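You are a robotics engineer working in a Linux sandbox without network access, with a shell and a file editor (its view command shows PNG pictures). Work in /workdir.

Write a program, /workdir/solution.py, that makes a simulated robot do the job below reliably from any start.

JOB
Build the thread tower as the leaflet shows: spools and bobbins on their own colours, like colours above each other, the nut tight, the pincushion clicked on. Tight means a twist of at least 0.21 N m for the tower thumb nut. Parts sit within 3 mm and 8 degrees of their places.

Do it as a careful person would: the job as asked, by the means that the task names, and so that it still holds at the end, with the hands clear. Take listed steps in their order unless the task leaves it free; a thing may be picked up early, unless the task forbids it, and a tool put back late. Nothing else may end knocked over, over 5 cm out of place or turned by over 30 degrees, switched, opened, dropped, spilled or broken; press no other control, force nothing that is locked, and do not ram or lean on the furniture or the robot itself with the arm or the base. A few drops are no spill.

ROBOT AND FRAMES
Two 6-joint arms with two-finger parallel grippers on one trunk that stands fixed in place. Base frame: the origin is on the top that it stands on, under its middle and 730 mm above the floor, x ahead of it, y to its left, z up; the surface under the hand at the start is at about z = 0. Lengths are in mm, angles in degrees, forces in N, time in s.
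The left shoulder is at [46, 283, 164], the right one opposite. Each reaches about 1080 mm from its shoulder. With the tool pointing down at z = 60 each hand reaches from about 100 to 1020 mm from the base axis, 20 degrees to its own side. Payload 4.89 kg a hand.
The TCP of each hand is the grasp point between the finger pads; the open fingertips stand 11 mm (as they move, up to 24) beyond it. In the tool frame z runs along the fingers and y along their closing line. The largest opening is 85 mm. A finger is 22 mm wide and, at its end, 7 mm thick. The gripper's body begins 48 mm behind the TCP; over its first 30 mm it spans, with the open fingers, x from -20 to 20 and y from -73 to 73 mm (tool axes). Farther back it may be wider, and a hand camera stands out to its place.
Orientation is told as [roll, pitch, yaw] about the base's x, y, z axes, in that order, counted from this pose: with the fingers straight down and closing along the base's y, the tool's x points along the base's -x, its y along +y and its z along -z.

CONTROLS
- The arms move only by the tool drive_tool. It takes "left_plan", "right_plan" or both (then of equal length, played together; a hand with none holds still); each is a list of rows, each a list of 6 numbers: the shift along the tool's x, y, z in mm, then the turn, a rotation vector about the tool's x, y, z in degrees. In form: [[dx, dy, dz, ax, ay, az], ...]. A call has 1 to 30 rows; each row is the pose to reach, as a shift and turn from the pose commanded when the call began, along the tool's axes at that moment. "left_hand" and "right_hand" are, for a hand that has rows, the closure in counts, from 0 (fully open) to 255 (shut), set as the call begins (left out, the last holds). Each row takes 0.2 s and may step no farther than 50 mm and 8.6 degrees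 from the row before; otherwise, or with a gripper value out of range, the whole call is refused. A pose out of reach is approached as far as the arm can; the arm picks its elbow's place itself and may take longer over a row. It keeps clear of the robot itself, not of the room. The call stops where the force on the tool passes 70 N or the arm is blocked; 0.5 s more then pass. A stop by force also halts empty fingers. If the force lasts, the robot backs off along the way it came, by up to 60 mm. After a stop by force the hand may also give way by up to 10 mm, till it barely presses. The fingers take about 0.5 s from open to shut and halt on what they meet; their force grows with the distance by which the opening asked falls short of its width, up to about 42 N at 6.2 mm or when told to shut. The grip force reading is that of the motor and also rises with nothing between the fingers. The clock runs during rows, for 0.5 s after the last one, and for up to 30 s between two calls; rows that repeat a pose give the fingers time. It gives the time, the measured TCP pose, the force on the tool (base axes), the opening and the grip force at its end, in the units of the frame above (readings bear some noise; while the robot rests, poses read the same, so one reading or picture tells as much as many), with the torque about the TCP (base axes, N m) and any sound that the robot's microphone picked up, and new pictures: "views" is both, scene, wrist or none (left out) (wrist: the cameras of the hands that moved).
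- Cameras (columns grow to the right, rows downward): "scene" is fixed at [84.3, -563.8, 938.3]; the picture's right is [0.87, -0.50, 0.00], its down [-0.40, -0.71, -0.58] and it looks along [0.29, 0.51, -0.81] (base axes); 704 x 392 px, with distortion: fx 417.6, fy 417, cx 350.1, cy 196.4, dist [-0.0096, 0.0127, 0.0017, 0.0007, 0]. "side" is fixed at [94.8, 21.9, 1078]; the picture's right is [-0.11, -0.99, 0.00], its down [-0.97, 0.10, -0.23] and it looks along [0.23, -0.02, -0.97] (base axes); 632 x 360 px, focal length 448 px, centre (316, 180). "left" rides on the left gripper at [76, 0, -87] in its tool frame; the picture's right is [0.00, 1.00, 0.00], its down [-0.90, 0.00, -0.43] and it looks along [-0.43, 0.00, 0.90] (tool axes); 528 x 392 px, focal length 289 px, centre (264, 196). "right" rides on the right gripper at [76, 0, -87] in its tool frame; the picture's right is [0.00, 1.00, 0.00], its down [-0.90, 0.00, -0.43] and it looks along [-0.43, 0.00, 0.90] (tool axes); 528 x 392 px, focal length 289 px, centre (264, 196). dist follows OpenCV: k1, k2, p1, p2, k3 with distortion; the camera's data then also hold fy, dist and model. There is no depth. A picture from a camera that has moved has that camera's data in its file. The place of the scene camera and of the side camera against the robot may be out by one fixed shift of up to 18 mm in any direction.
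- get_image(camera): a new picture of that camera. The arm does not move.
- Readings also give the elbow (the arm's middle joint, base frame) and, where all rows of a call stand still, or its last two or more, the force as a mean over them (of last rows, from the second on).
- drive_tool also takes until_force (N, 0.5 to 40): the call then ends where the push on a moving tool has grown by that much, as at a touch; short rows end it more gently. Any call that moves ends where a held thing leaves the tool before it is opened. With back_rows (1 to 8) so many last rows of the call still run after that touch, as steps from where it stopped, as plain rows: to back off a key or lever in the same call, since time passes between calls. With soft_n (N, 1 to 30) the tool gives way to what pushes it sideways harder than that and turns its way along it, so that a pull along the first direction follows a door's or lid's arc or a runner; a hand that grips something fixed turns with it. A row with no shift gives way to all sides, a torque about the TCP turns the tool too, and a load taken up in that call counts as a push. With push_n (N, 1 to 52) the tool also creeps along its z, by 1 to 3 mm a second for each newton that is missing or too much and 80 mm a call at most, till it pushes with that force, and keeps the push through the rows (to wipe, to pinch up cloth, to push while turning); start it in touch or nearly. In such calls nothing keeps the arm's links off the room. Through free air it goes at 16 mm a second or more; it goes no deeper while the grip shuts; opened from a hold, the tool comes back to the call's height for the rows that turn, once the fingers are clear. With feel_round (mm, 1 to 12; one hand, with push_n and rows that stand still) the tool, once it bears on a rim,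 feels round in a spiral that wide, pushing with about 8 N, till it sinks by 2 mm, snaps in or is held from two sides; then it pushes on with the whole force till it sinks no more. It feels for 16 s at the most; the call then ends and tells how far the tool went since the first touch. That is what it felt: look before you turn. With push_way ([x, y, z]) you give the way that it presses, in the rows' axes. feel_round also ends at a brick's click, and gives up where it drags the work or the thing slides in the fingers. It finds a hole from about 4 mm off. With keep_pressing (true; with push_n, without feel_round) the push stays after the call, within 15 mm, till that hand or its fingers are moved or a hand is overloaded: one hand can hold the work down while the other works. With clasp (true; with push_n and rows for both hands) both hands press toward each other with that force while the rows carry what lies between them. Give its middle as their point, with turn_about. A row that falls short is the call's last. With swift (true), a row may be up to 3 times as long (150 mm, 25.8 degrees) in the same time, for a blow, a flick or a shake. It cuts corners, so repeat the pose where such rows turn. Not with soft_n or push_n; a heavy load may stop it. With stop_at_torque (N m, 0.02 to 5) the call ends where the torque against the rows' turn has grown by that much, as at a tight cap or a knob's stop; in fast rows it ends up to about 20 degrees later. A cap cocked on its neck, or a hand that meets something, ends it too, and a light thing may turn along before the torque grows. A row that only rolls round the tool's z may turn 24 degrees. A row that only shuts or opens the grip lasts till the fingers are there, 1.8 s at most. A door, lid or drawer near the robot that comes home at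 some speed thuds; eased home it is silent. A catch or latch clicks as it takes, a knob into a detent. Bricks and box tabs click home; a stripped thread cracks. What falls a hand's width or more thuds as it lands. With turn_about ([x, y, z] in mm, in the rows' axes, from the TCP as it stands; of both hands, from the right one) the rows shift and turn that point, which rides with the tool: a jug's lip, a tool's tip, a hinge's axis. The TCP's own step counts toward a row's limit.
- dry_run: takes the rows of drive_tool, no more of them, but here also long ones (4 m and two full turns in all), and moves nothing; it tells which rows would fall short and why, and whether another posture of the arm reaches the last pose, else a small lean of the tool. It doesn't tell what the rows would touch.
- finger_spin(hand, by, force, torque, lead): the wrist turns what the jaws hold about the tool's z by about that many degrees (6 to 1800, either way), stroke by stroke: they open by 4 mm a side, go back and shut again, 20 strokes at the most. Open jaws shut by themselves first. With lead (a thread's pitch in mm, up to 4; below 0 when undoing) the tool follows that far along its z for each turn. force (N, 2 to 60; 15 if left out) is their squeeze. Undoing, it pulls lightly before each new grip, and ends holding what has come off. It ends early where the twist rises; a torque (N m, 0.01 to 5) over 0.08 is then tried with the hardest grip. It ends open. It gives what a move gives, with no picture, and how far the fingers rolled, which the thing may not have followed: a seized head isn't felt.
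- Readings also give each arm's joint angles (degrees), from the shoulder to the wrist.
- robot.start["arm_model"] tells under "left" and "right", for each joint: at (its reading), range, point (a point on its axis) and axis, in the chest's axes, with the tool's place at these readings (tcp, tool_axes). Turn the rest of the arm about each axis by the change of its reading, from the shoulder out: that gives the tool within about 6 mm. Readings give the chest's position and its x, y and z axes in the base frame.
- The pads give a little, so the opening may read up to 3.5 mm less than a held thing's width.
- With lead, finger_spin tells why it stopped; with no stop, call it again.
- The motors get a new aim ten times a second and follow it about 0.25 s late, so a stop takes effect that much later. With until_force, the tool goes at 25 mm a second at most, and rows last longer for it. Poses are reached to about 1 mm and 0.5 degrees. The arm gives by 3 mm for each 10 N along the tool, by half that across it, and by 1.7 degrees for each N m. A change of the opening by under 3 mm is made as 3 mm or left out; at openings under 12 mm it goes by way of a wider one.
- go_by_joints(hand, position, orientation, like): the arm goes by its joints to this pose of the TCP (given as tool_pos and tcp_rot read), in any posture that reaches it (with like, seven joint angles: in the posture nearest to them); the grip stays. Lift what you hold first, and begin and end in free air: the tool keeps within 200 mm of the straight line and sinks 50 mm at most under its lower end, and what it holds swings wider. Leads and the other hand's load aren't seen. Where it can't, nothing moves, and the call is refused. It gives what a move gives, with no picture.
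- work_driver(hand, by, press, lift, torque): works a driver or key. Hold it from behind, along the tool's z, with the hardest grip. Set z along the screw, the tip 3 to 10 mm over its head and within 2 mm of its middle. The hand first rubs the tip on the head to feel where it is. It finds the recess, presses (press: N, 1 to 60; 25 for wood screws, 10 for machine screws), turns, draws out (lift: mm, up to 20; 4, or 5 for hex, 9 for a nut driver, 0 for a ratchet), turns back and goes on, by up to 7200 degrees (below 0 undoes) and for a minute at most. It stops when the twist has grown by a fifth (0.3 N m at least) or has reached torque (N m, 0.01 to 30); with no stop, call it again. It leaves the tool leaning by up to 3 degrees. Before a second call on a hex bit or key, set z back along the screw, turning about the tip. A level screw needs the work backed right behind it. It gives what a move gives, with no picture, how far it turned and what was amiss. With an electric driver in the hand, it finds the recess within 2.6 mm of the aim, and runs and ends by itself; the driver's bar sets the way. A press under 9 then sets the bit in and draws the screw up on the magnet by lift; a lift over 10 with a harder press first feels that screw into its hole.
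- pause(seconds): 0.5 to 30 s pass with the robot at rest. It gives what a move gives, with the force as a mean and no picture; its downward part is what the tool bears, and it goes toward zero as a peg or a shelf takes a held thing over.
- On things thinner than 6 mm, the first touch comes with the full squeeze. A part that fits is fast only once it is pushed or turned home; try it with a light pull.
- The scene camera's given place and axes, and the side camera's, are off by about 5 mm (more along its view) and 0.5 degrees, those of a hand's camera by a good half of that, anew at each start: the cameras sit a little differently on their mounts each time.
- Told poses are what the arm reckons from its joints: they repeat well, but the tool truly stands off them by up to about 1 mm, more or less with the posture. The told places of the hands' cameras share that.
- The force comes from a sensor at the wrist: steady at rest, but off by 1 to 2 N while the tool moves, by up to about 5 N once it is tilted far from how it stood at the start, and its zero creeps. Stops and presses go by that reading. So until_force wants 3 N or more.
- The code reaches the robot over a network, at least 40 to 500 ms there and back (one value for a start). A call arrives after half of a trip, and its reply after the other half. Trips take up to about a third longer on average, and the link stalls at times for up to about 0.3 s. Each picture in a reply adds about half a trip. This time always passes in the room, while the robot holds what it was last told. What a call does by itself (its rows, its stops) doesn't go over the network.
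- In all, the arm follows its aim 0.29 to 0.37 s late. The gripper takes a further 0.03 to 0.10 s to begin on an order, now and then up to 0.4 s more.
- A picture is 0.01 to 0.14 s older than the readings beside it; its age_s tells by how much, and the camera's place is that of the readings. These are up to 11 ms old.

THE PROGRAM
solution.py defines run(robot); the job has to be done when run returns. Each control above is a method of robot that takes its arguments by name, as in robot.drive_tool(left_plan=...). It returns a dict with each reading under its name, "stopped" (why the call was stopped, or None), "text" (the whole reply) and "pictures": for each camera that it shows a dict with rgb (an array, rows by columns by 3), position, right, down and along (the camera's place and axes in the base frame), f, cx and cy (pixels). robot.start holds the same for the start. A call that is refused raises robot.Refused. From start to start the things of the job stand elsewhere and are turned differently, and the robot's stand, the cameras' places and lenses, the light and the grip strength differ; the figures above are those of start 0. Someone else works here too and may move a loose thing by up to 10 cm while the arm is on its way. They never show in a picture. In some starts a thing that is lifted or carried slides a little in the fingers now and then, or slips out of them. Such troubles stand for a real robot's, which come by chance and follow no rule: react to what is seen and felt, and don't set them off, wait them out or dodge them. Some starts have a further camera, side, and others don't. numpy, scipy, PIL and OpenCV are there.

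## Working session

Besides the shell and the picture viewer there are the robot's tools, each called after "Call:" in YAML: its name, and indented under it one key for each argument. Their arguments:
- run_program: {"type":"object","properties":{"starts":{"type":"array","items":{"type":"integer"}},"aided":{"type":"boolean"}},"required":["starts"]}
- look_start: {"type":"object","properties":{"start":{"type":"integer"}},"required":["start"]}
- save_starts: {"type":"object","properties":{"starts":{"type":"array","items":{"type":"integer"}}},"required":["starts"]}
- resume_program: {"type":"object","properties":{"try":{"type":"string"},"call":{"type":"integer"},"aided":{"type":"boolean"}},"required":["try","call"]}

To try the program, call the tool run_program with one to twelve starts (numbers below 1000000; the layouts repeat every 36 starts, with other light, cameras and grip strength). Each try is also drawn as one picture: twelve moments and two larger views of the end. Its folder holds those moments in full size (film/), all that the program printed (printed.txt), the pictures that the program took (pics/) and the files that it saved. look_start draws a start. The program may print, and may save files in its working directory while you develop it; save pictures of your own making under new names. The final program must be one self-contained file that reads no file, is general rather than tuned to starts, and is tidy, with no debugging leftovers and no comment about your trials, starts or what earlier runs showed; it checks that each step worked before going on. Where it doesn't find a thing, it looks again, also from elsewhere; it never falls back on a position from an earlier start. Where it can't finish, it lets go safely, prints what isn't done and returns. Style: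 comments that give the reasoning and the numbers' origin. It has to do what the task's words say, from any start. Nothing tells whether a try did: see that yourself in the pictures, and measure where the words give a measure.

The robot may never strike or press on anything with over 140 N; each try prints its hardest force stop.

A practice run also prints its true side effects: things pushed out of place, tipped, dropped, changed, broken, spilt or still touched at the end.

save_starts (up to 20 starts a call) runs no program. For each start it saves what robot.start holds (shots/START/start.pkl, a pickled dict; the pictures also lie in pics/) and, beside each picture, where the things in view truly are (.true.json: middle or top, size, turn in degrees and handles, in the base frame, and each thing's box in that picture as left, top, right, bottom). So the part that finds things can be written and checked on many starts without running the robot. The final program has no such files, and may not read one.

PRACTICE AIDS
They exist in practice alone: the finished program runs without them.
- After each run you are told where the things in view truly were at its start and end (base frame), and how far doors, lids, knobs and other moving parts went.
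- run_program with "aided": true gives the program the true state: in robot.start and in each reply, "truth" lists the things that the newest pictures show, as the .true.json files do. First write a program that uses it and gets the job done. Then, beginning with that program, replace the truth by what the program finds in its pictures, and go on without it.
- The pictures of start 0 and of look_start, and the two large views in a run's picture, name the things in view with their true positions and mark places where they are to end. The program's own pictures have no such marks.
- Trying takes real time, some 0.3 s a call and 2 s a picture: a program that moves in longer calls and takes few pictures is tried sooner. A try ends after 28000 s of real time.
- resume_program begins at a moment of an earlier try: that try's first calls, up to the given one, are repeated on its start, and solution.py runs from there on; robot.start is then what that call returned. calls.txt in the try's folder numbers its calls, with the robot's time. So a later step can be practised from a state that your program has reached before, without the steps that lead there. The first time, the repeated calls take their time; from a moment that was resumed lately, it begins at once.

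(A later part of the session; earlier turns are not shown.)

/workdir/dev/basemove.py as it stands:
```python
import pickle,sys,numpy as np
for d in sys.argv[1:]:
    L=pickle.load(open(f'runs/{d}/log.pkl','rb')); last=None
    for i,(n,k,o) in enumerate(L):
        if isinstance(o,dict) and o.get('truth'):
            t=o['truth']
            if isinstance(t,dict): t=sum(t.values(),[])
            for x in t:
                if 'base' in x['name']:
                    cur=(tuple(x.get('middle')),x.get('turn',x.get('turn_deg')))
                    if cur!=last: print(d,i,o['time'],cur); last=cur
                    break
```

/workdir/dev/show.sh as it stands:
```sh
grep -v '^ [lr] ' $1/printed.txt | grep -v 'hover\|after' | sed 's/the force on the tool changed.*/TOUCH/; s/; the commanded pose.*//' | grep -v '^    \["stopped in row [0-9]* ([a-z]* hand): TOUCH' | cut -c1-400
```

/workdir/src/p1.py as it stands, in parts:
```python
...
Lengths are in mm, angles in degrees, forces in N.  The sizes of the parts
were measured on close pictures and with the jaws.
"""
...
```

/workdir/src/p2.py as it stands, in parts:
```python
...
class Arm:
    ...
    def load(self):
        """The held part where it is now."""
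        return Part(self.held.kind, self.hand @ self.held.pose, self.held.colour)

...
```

View /workdir/runs/015_start14/film.png

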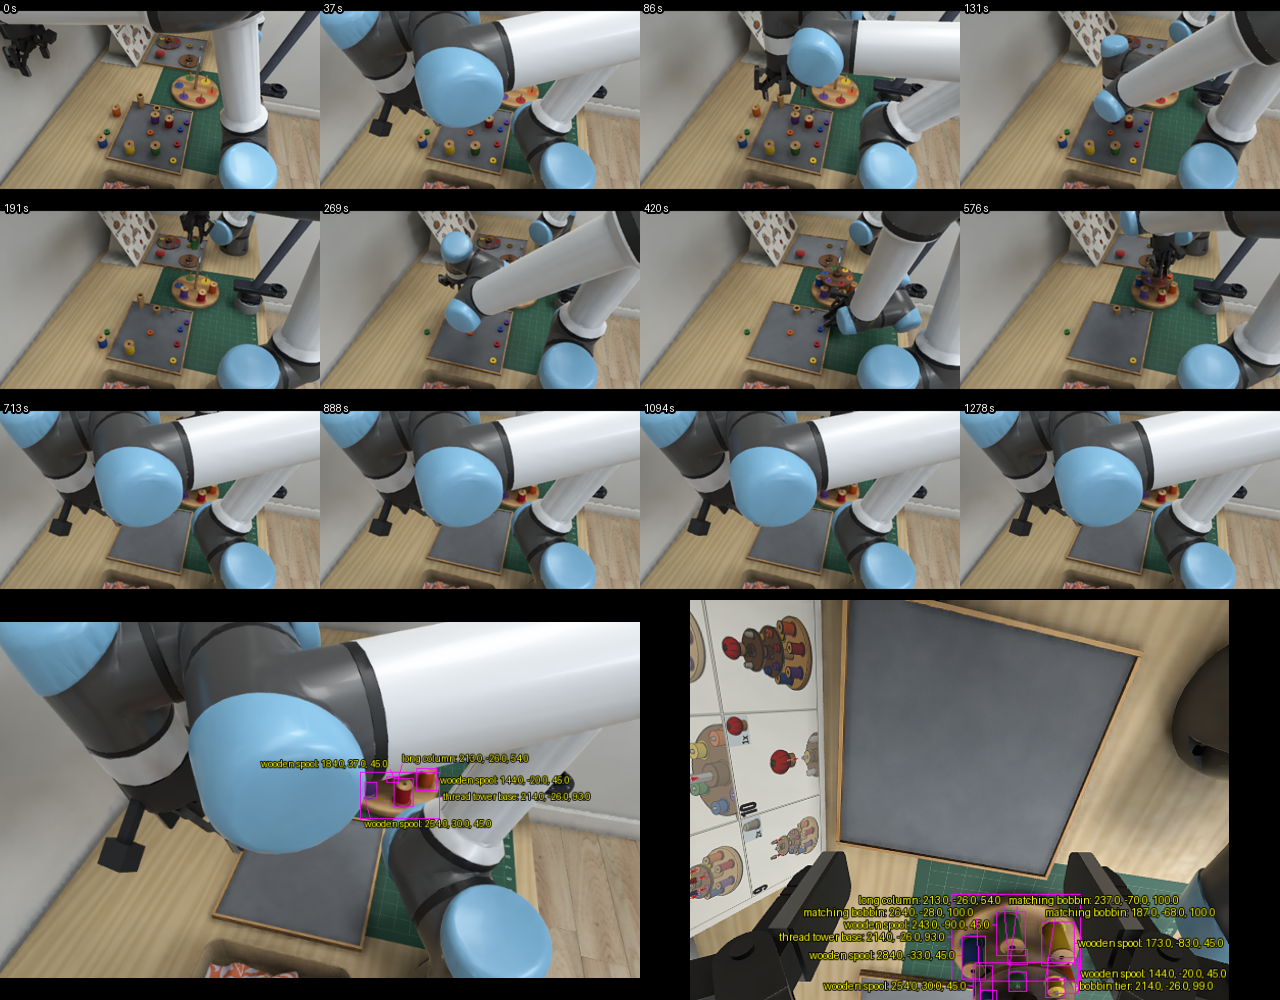

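```bash
cd /workdir && sed -i "s/cur=(tuple(x.get('middle')),x.get('turn',x.get('turn_deg')))/cur=(tuple(x['centre']),x['yaw'])/" dev/basemove.py && python3 dev/basemove.py 015_start3 015_start14
cat > dev/pics.py <<'EOF'
# usage: pics.py out.png scale run:idx[:x0,y0,x1,y1] ...
import pickle,sys,numpy as np,cv2
out=sys.argv[1]; sc=float(sys.argv[2]); ims=[]; C={}
for a in sys.argv[3:]:
    p=a.split(':'); d=p[0]
    if d not in C: C={d:pickle.load(open(f'/workdir/runs/{d}/log.pkl','rb'))}
    for i in p[1].split('+'):
        i=int(i)
        while not (isinstance(C[d][i][2],dict) and C[d][i][2].get('pictures')): i-=1
        for cam,pic in C[d][i][2]['pictures'].items():
            im=np.array(pic['rgb'])[:,:,::-1]
            if len(p)>2:
                x0,y0,x1,y1=map(int,p[2].split(',')); im=im[y0:y1,x0:x1]
            im=cv2.resize(im,None,fx=sc,fy=sc,interpolation=cv2.INTER_CUBIC)
            cv2.putText(im,f'{d} #{i}',(4,14),0,0.45,(0,255,255),1); ims.append(im)
h=max(i.shape[0] for i in ims); w=max(i.shape[1] for i in ims); n=max(1,1600//w); n=min(n,len(ims))
S=np.zeros((h*-(-len(ims)//n),w*n,3),np.uint8)
for k,i in enumerate(ims): S[k//n*h:k//n*h+i.shape[0],k%n*w:k%n*w+i.shape[1]]=i
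cv2.imwrite(out,S)
EOF
python3 dev/pics.py tmp/a.png 1 015_start14:579+592+599+612+619+641
```

```text
015_start3 0 0.0 ((271.0, 9.0, 93.0), -95.0)
015_start3 361 622.0 ((271.0, 8.0, 93.0), -96.0)
015_start3 385 660.0 ((272.0, 8.0, 93.0), -96.0)
015_start3 393 817.7 ((271.0, 8.0, 93.0), -96.0)
015_start3 486 939.6 ((260.0, 6.0, 93.0), -88.0)
015_start14 0 0.0 ((216.0, -25.0, 93.0), 176.0)
015_start14 101 176.2 ((215.0, -26.0, 93.0), 176.0)
015_start14 514 682.3 ((215.0, -25.0, 93.0), 176.0)
015_start14 599 969.9 ((218.0, -26.0, 93.0), 175.0)
015_start14 619 1021.3 ((214.0, -26.0, 93.0), 175.0)
```

View /workdir/tmp/a.png

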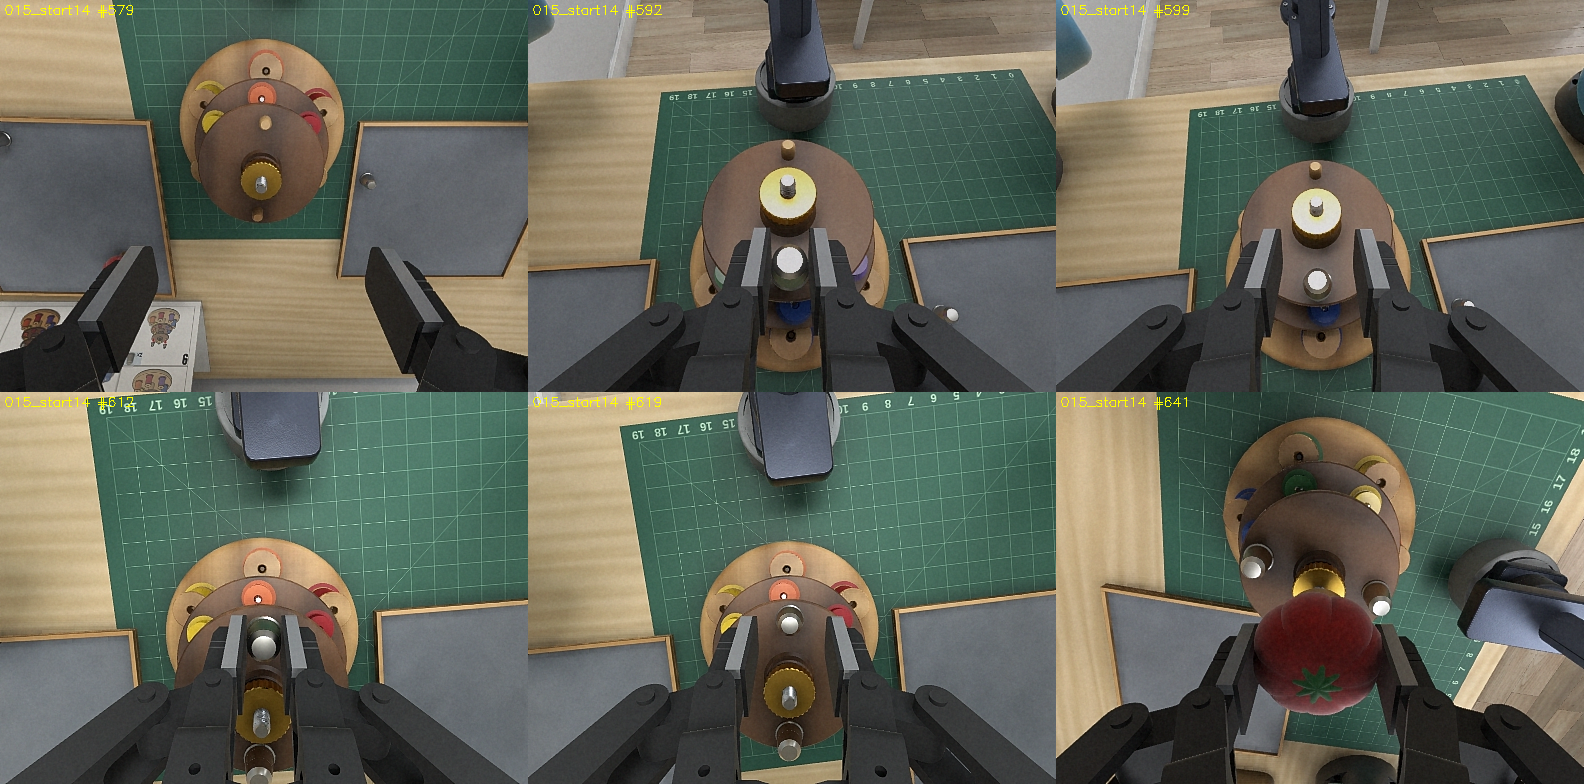

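```bash
cd /workdir && awk '{n=substr($2,2)+0} (n>=574&&n<=579)||(n>=592&&n<=599)||(n>=612&&n<=619)||(n>=62&&n<=69)||(n>=545&&n<=551)' runs/015_start14/trace.txt | grep -v " dry "| sed 's/the force on the tool changed.*//' | cut -c1-220; grep "seat thimble tier" runs/015_start*/trace.txt; python3 - <<'EOF'
import pickle
L=pickle.load(open('/workdir/runs/015_start14/log.pkl','rb'))
for i in (65,97,165,510,595,615):
    print(i,[l for l in L[i][2]['text'].split('\n') if 'feel' in l or 'felt' in l or 'sank' in l or 'touch' in l], [k for k in L[i][2] if k not in L[63][2]])
EOF
```

```text
 104.0 #62    drive l [145.78 -20.11 104.87  24.97   0.13] 1 miss [-0.24  0.32 -0.03] F [0.4, 0.1, -0.4] w 30.4 {'views': 'wrist'} []
 104.0 #62 hold orange spool [0.91 0.03 0.  ] [-0. -0. -0.] q 0.24 shown 0.81
 104.0 #62 hold orange spool [0.93 0.05 3.79] [ 0.   -0.95 -0.  ] q 0.82 shown 0.81
 104.0 #62 tower [ 0.03 -0.27  0.4 ] -0.25 q 0.88 shown 0.58
 105.2 #63    drive l [145.75 -20.24  96.9   25.     0.1 ] 1 miss [-0.33  0.2  -0.1 ] F [0.3, 0.1, 0.1] w 30.4 {} []
 107.0 #64    drive l [145.75 -20.24  54.9   25.     0.1 ] 11 miss [  0.22   0.32 -30.3 ] F [0.2, 0.2, -0.5] w 30.4 {'until_force': 4} ["stopped in row 5 (left hand): 
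 107.0 #64 thread 27.3
 114.9 #65    drive l [145.44 -20.01  85.2   24.9    0.2 ] 2 miss [ 1.62 -0.65 30.81] F [0.1, 0.3, 0.6] w 30.4 {'push_n': 8, 'feel_round': 4} ['the left tool went since the first touch: [-1.4, -1.0, 0.0]', 'stopped in ro
 114.9 #65 felt [-1.52 -1.03 -3.5   0.1  -0.4 ]
 116.0 #66    drive l [144.24 -21.27  54.9   25.1   -0.3 ] 1 miss [-0.13  0.03  0.5 ] F [0.3, 0.1, -0.7] w 30.4 {'until_force': 4} []
 116.0 #66 thread -3.5
 117.3 #67    drive l [144.29 -21.22  54.65  25.1   -0.3 ] 1 miss [-0.16 -0.04 -0.65] F [0.3, 0.2, -0.4] w 45.6 {'left_hand': 120} []
 119.0 #68    drive l [144.34 -21.2  108.87  25.1   -0.3 ] 4 miss [ 0.03 -0.08 -0.03] F [0.4, 0.4, -0.6] w 45.6 {} []
 120.1 #69    drive l [144.34 -21.22 108.88  25.1   -0.3 ] 1 miss [ 0.02 -0.06  0.18] F [0.3, 0.5, -0.6] w 45.6 {'views': 'wrist'} []
 120.1 #69 seat orange spool [-0.83 -0.47 -0.56] 0.0 q 0.81 shown 1.00
 720.9 #546    drive r [210.33 -26.7  239.92 102.1   -0.2 ] 11 miss [0.23 0.19 0.22] F [0.3, -0.4, -0.5] w 85.2 {'right_hand': 0} []
 724.0 #547    drive r [206.36 -27.53 275.92  15.     0.  ] 11 miss [ 0.27 -0.41 -0.08] F [0.0, -0.4, 0.0] w 85.2 {'right_hand': 0} []
 725.1 #548    drive r [206.32 -27.68 275.95  15.    -0.06] 1 miss [ 0.17 -0.18 -0.05] F [-0.3, -0.4, -0.2] w 85.2 {'views': 'wrist'} []
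 728.5 #550    drive r [215.54 -34.58 275.92  90.     0.  ] 10 miss [0.22 0.04 0.12] F [-0.3, -0.1, 0.2] w 85.2 {'right_hand': 0} []
 729.5 #551    drive r [215.52 -34.63 275.89  89.94  -0.06] 1 miss [ 0.15 -0.08  0.09] F [-0.3, -0.2, 0.1] w 85.2 {'views': 'wrist'} []
 729.5 #551 seat thimble tier [-0.63  0.38 -1.17] -0.98 q 0.77 shown 1.85
 914.0 #574    drive r [214.64 -25.65 216.5  -36.8   -0.3 ] 3 miss [-0.4  -0.18 -0.1 ] F [0.1, 0.0, -0.3] w 44.0 {} []
 915.1 #575    drive r [214.74 -25.85 216.55 -36.8   -0.3 ] 1 miss [-0.16  0.14  0.15] F [0.1, -0.1, -0.3] w 44.0 {'views': 'wrist'} []
 915.1 #575 seat thumb nut [-1.1  -0.13 -1.7 ] 0.0 q 0.71 shown 0.73
 916.3 #576    drive r [214.8  -25.85 216.5  -36.8   -0.3 ] 1 miss [-0.03  0.04  0.1 ] F [0.0, 0.1, -0.3] w 44.0 {'views': 'wrist'} []
 918.7 #578    drive r [206.03 -25.07 275.92   0.     0.  ] 5 miss [ 0.53  0.07 -0.08] F [0.3, -0.7, -0.3] w 84.8 {'right_hand': 0} []
 919.8 #579    drive r [205.89 -25.04 275.95   0.    -0.09] 1 miss [ 0.37  0.04 -0.05] F [0.2, -0.4, -0.4] w 84.8 {'views': 'wrist'} []
 942.8 #592    drive r [254.82 -28.34 191.74  -5.03  50.1 ] 1 miss [-0.14  0.47 -0.1 ] F [-2.2, 0.0, -0.4] w 17.6 {'views': 'wrist'} []
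 942.8 #592 hold thimble [-0.15  0.68  0.  ] [ 0. -0. -0.] q 0.78 shown 1.00
 942.8 #592 hold thimble [-0.04  0.72  1.45] [-0.    0.45 -0.  ] q 0.78 shown 1.00
 942.8 #592 tower [-0.37  0.15  0.03] 0.07 q 0.71 shown 0.12
 944.0 #593    drive r [254.74 -29.24 183.8   -5.    50.1 ] 1 miss [-0.06  0.38 -0.55] F [-1.8, 0.7, 0.4] w 17.6 {} []
 945.8 #594    drive r [254.74 -29.24 162.8   -5.    50.1 ] 6 miss [ 8.19  0.26 -7.2 ] F [-2.1, 0.3, -0.4] w 17.6 {'until_force': 4} ["stopped in row 5 (right hand): 
 945.8 #594 thread 7.89
 964.1 #595    drive r [255.04 -28.99 173.69  -5.15  50.  ] 2 miss [-8.38 -2.8   2.77] F [-3.8, 0.2, 8.7] w 16.8 {'push_n': 8, 'feel_round': 4} ['the right tool went since the first touch: [3.1, -3.0, 0.0]']
 964.1 #595 felt [ 3.28 -2.41 -0.22 -2.63  0.5 ]
 965.3 #596    drive r [258.01 -31.64 162.8   -7.63  50.6 ] 1 miss [ 2.15 -0.03 -1.77] F [-2.6, 0.6, 1.4] w 16.8 {'until_force': 4} ["stopped in row 1 (right hand): 
 965.3 #596 thread -0.2
 967.1 #597    drive r [258.   -31.63 165.6   -7.73  50.7 ] 1 miss [0.01 0.07 0.01] F [-2.6, 0.2, 0.1] w 31.6 {'right_hand': 162} []
 968.8 #598    drive r [258.01 -31.61 216.58  -7.71  50.6 ] 4 miss [ 0.31  0.95 -0.09] F [-2.2, -0.2, -0.3] w 31.6 {} []
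 969.9 #599    drive r [258.02 -31.31 216.67  -7.7   50.53] 1 miss [0.05 0.64 0.07] F [-2.0, -0.3, -0.4] w 31.6 {'views': 'wrist'} []
 969.9 #599 seat thimble [ 0.81 -0.91 -5.7 ] 0.0 q 0.55 shown 1.00
 993.4 #612    drive l [177.06 -21.68 191.38  -5.01  19.87] 1 miss [ 0.02 -0.28 -0.02] F [0.1, -0.3, 0.0] w 16.4 {'views': 'wrist'} []
 993.4 #612 hold thimble [-0.7   0.61  0.  ] [0. 0. 0.] q 0.73 shown 0.87
 993.4 #612 hold thimble [ 1.25  0.64 -1.8 ] [-0.   -3.83  0.  ] q 0.77 shown 0.87
 993.4 #612 tower [ 2.17 -0.88  0.23] -1.02 q 0.64 shown 0.22
 994.7 #613    drive l [177.67 -22.23 183.42  -5.    19.9 ] 1 miss [-0.17  0.7  -0.38] F [0.6, -0.8, -0.1] w 16.4 {} []
 996.7 #614    drive l [177.67 -22.23 162.42  -5.    19.9 ] 6 miss [ 2.   -0.34 -8.42] F [4.0, -0.1, -1.4] w 16.4 {'until_force': 4} ["stopped in row 6 (left hand): 
 996.7 #614 thread 5.58
1015.0 #615    drive l [178.66 -22.65 171.    -4.93  19.7 ] 2 miss [0.3  1.47 6.69] F [5.0, -4.8, 7.3] w 16.0 {'push_n': 8, 'feel_round': 4} ['the left tool went since the first touch: [-2.8, 1.3, -0.2]']
1015.0 #615 felt [-1.61  1.45 -0.54 -2.37  0.9 ]
1016.4 #616    drive l [176.06 -20.78 162.42  -7.36  20.8 ] 1 miss [ 1.06 -0.01 -2.23] F [4.4, -4.2, 0.1] w 16.0 {'until_force': 4} ["stopped in row 1 (left hand): 
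1016.4 #616 thread -0.56
1018.5 #617    drive l [175.91 -20.81 164.86  -7.33  20.5 ] 1 miss [2.54 1.21 0.84] F [1.1, -1.3, -0.2] w 31.2 {'left_hand': 162} []
1020.2 #618    drive l [174.65 -20.02 215.92  -7.32  20.6 ] 4 miss [1.04 0.09 0.55] F [0.7, -0.4, -0.6] w 31.2 {} []
1021.3 #619    drive l [174.26 -19.92 215.87  -7.31  20.63] 1 miss [ 0.64 -0.16  0.45] F [0.7, -0.7, -0.7] w 31.2 {'views': 'wrist'} []
1021.3 #619 seat thimble [-0.8   0.79 -8.39] 0.0 q 0.59 shown 1.00
runs/015_start0/trace.txt: 610.0 #344 seat thimble tier [ 0.1   0.16 -1.49] 0.53 q 0.78 shown 1.85
runs/015_start0/trace.txt: 814.5 #377 seat thimble tier [-0.15 -0.03 -1.59] -0.14 q 0.77 shown 1.29
runs/015_start14/trace.txt: 729.5 #551 seat thimble tier [-0.63  0.38 -1.17] -0.98 q 0.77 shown 1.85
runs/015_start14/trace.txt: 924.6 #582 seat thimble tier [-0.54  0.01 -1.42] -0.33 q 0.76 shown 1.29
runs/015_start3/trace.txt: 631.1 #367 seat thimble tier [ 0.75 -0.72 -1.37] -4.63 q 0.80 shown 1.85
runs/015_start3/trace.txt: 826.5 #400 seat thimble tier [ 0.33 -0.73 -1.44] -0.54 q 0.80 shown 1.29
65 ['the left tool went since the first touch: [-1.4, -1.0, 0.0]', 'stopped in row 2 (left hand): it sank and bears again, or is held from two sides; the commanded pose is now the measured one'] ['left_mean force', 'right_mean force', 'the left tool went since the first touch', 'stopped in row 2 (left hand)']
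97 ['the left tool went since the first touch: [-1.6, 0.1, -0.1]', 'stopped in row 2 (left hand): it sank and bears again, or is held from two sides; the commanded pose is now the measured one'] ['left_mean force', 'right_mean force', 'the left tool went since the first touch', 'stopped in row 2 (left hand)']
165 ['the left tool went since the first touch: [-0.2, -0.6, 0.0]', 'stopped in row 2 (left hand): it sank and bears again, or is held from two sides; the commanded pose is now the measured one'] ['left_mean force', 'right_mean force', 'the left tool went since the first touch', 'stopped in row 2 (left hand)']
510 ['the left tool went since the first touch: [-0.6, 0.2, -0.5]', 'stopped in row 2 (left hand): it sank and bears again, or is held from two sides; the commanded pose is now the measured one'] ['left_mean force', 'right_mean force', 'the left tool went since the first touch', 'stopped in row 2 (left hand)']
595 ['the right tool went since the first touch: [3.1, -3.0, 0.0]'] ['left_mean force', 'right_mean force', "right joints allow a turn about the tool's z of", 'the right tool went since the first touch']
615 ['the left tool went since the first touch: [-2.8, 1.3, -0.2]'] ['left_mean force', 'right_mean force', 'the left tool went since the first touch']
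```

```bash
cd /workdir && grep -h "thimble tier\|bobbin tier" runs/015_start3/trace.txt runs/015_start14/trace.txt | grep -v stock | cut -c1-200; awk '{n=substr($2,2)+0} (n>=353&&n<=360)||(n>=254&&n<=262)' runs/015_start3/trace.txt | sed 's/the force on the tool changed.*//' | cut -c1-220; python3 dev/pics.py tmp/a.png 1 015_start3:347+353+361+364+367+256
```

```text
 321.8 #189 grasp bobbin tier 2.16 [ 362.51 -333.4    33.39  100.     30.  ] [271.47   8.46 112.39  94.51  30.  ]
 325.2 #191 hover bobbin tier True [ 0.45 -0.09  0.  ] -0.1 q 0.91 shown 0.75
 336.4 #197 hold bobbin tier [-1.39 -0.71  0.  ] [ 0.   -0.   -4.08] q 0.87 shown 0.68
 336.4 #197 hold bobbin tier [-1.4  -0.73  0.5 ] [ 0.   -0.07 -4.11] q 0.89 shown 0.68
 376.0 #213 seat bobbin tier [ 0.02 -0.62 -0.  ] -0.13 q 0.94 shown 1.81
 584.9 #345 grasp thimble tier 0.61 [ 224.8  -196.63   28.    100.      0.  ] [271.24   8.25 161.    98.95   0.  ]
 589.2 #347 hover thimble tier True [0.78 0.01 0.  ] 0.0 q 0.76 shown 0.94
 598.6 #353 hold thimble tier [ 0.67 -0.49  0.  ] [0.   0.   0.16] q 0.66 shown 0.85
 598.6 #353 hold thimble tier [ 0.94 -0.34 -0.86] [-0.    0.43 -2.05] q 0.68 shown 0.85
 631.1 #367 seat thimble tier [ 0.75 -0.72 -1.37] -4.63 q 0.80 shown 1.85
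 826.5 #400 seat thimble tier [ 0.33 -0.73 -1.44] -0.54 q 0.80 shown 1.29
 311.3 #172 grasp bobbin tier 2.45 [ 404.72 -373.61   33.39  100.     30.  ] [215.54 -25.07 112.39   7.61  30.  ]
 315.1 #174 hover bobbin tier True [ 0.2  -0.03  0.  ] 0.0 q 0.90 shown 0.75
 328.6 #181 hold bobbin tier [-0.33  0.79  0.  ] [-0.   -0.   -1.11] q 0.91 shown 0.67
 328.6 #181 hold bobbin tier [-0.45  0.76  0.89] [-0.   -0.06 -1.09] q 0.97 shown 0.67
 350.7 #194 seat bobbin tier [-0.23  0.2   0.08] -0.17 q 0.94 shown 1.85
 686.8 #517 grasp thimble tier 0.89 [ 271.17 -233.07   28.    100.      0.  ] [215.54 -25.07 161.   186.38   0.  ]
 692.2 #520 hover thimble tier True [ 0.07 -0.55  0.  ] -2.6 q 0.73 shown 0.94
 704.0 #526 hold thimble tier [-1.32 -0.7   0.  ] [-0.   -0.   -0.38] q 0.54 shown 0.85
 704.0 #526 hold thimble tier [-1.06 -0.91 -1.4 ] [-0.    0.4  -0.76] q 0.71 shown 0.85
 729.5 #551 seat thimble tier [-0.63  0.38 -1.17] -0.98 q 0.77 shown 1.85
 924.6 #582 seat thimble tier [-0.54  0.01 -1.42] -0.33 q 0.76 shown 1.29
 436.8 #254    drive l [ 226.32  -11.96  175.16 -150.     -9.9 ] 10 miss [-0.6  -0.53  0.29] F [0.5, 0.7, -0.7] w 20.0 {} []
 437.9 #255    drive l [ 226.32  -11.96  138.48 -150.     -9.9 ] 2 miss [ 0.33  0.07 -0.46] F [0.3, 0.0, -0.2] w 20.0 {} []
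 438.9 #256    drive l [ 226.43  -11.91  138.6  -150.06   -9.9 ] 1 miss [-0.21 -0.12 -0.04] F [0.3, 0.1, 0.0] w 20.0 {'views': 'wrist'} []
 438.9 #256 hold red bobbin [ 0.21 -0.23  0.  ] [-0.  0.  0.] q 0.52 shown 0.76
 438.9 #256 hold red bobbin [ 1.01 -0.31 -0.76] [-0.   -0.08  0.  ] q 0.53 shown 0.76
 438.9 #256 tower [-1.06  0.17  0.54] -1.18 q 0.86 shown 0.18
 440.0 #257    drive l [ 226.62  -12.05  130.48 -150.     -9.9 ] 1 miss [-0.29 -0.05 -0.36] F [0.3, 0.4, -0.4] w 20.0 {} []
 441.6 #258    drive l [ 226.62  -12.05  106.48 -150.     -9.9 ] 7 miss [ -3.24   0.07 -16.18] F [0.2, 0.1, -0.6] w 20.0 {'until_force': 4} ["stopped in row 5 (left hand): 
 441.6 #258 thread 13.5
 449.9 #259    drive l [ 226.31  -12.32  122.98 -149.7    -9.9 ] 2 miss [ 0.72  1.58 14.9 ] F [0.6, 0.6, 1.3] w 19.5 {'push_n': 8, 'feel_round': 4} ['the left tool went since the first touch: [-0.5, -2.1, 0.1]', 'stopped
 449.9 #259 felt [-1.03 -2.55 -1.31  0.9   0.4 ]
 451.0 #260    drive l [ 225.59  -14.6   106.48 -149.1    -9.5 ] 1 miss [-0.23 -0.09 -1.67] F [0.5, 0.5, 0.5] w 19.5 {'until_force': 4} ["stopped in row 1 (left hand): 
 451.0 #260 thread -1.31
 452.6 #261    drive l [ 225.58  -14.48  108.16 -149.12   -9.5 ] 1 miss [-0.05  0.11  0.01] F [0.3, 0.4, -1.0] w 33.5 {'left_hand': 153} []
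 453.9 #262    drive l [ 225.58  -14.53  149.86 -149.12   -9.5 ] 3 miss [-0.16  0.01 -0.28] F [0.0, 0.5, -0.6] w 33.5 {} []
 598.6 #353    drive r [271.31   7.85 220.71  98.96   0.14] 1 miss [0.47 0.08 0.11] F [0.3, 1.1, -0.9] w 29.2 {'views': 'wrist'} []
 598.6 #353 hold thimble tier [ 0.67 -0.49  0.  ] [0.   0.   0.16] q 0.66 shown 0.85
 598.6 #353 hold thimble tier [ 0.94 -0.34 -0.86] [-0.    0.43 -2.05] q 0.68 shown 0.85
 598.6 #353 tower [ 1.02 -0.12 -0.15] -2.72 q 0.67 shown 0.22
 599.7 #354    drive l [ 400.34  399.7   268.24 -100.04  -14.94] 1 miss [-0.69  1.02 -0.4 ] F [0.3, 0.4, 0.2] w 85.2 {'views': 'wrist'} []
 599.7 #354 tower [ 1.42  0.39 -0.1 ] -2.97 q 0.66 shown 0.53
 600.8 #355    drive r [270.93   7.   212.8   98.78   0.2 ] 1 miss [-0.39  0.88 -0.2 ] F [0.2, 0.3, -0.4] w 29.2 {} []
 603.9 #356    drive r [270.93   7.   157.8   98.78   0.2 ] 14 miss [  0.16  -0.36 -17.  ] F [0.7, 0.5, -1.0] w 29.2 {'until_force': 4} ["stopped in row 12 (right hand): 
 603.9 #356 thread 14.0
 617.1 #357    drive r [271.28   7.   174.8   99.    -0.  ] 2 miss [ 0.32 -0.78 14.7 ] F [0.2, -0.4, 0.4] w 28.8 {'push_n': 8, 'feel_round': 4} ['the right tool went since the first touch: [0.5, -0.4, -0.9]', 'stopped in
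 617.1 #357 felt [ 1.17 -0.2  -0.7   0.72 -0.2 ]
 618.3 #358    drive r [272.1   6.8 157.8  99.5  -0. ] 1 miss [ 0.   0.  -2.3] F [0.6, 0.5, 0.5] w 28.8 {'until_force': 4} ["stopped in row 1 (right hand): 
 618.3 #358 thread -0.7
 619.6 #359    drive r [272.1    6.82 160.1   99.5   -0.1 ] 1 miss [-0. -0.  0.] F [0.5, 0.3, 0.0] w 43.2 {'right_hand': 125} []
 621.0 #360    drive r [272.1    6.82 202.1   99.5   -0.1 ] 3 miss [0.26 0.25 0.1 ] F [-0.2, 0.6, -0.1] w 43.2 {} []
```

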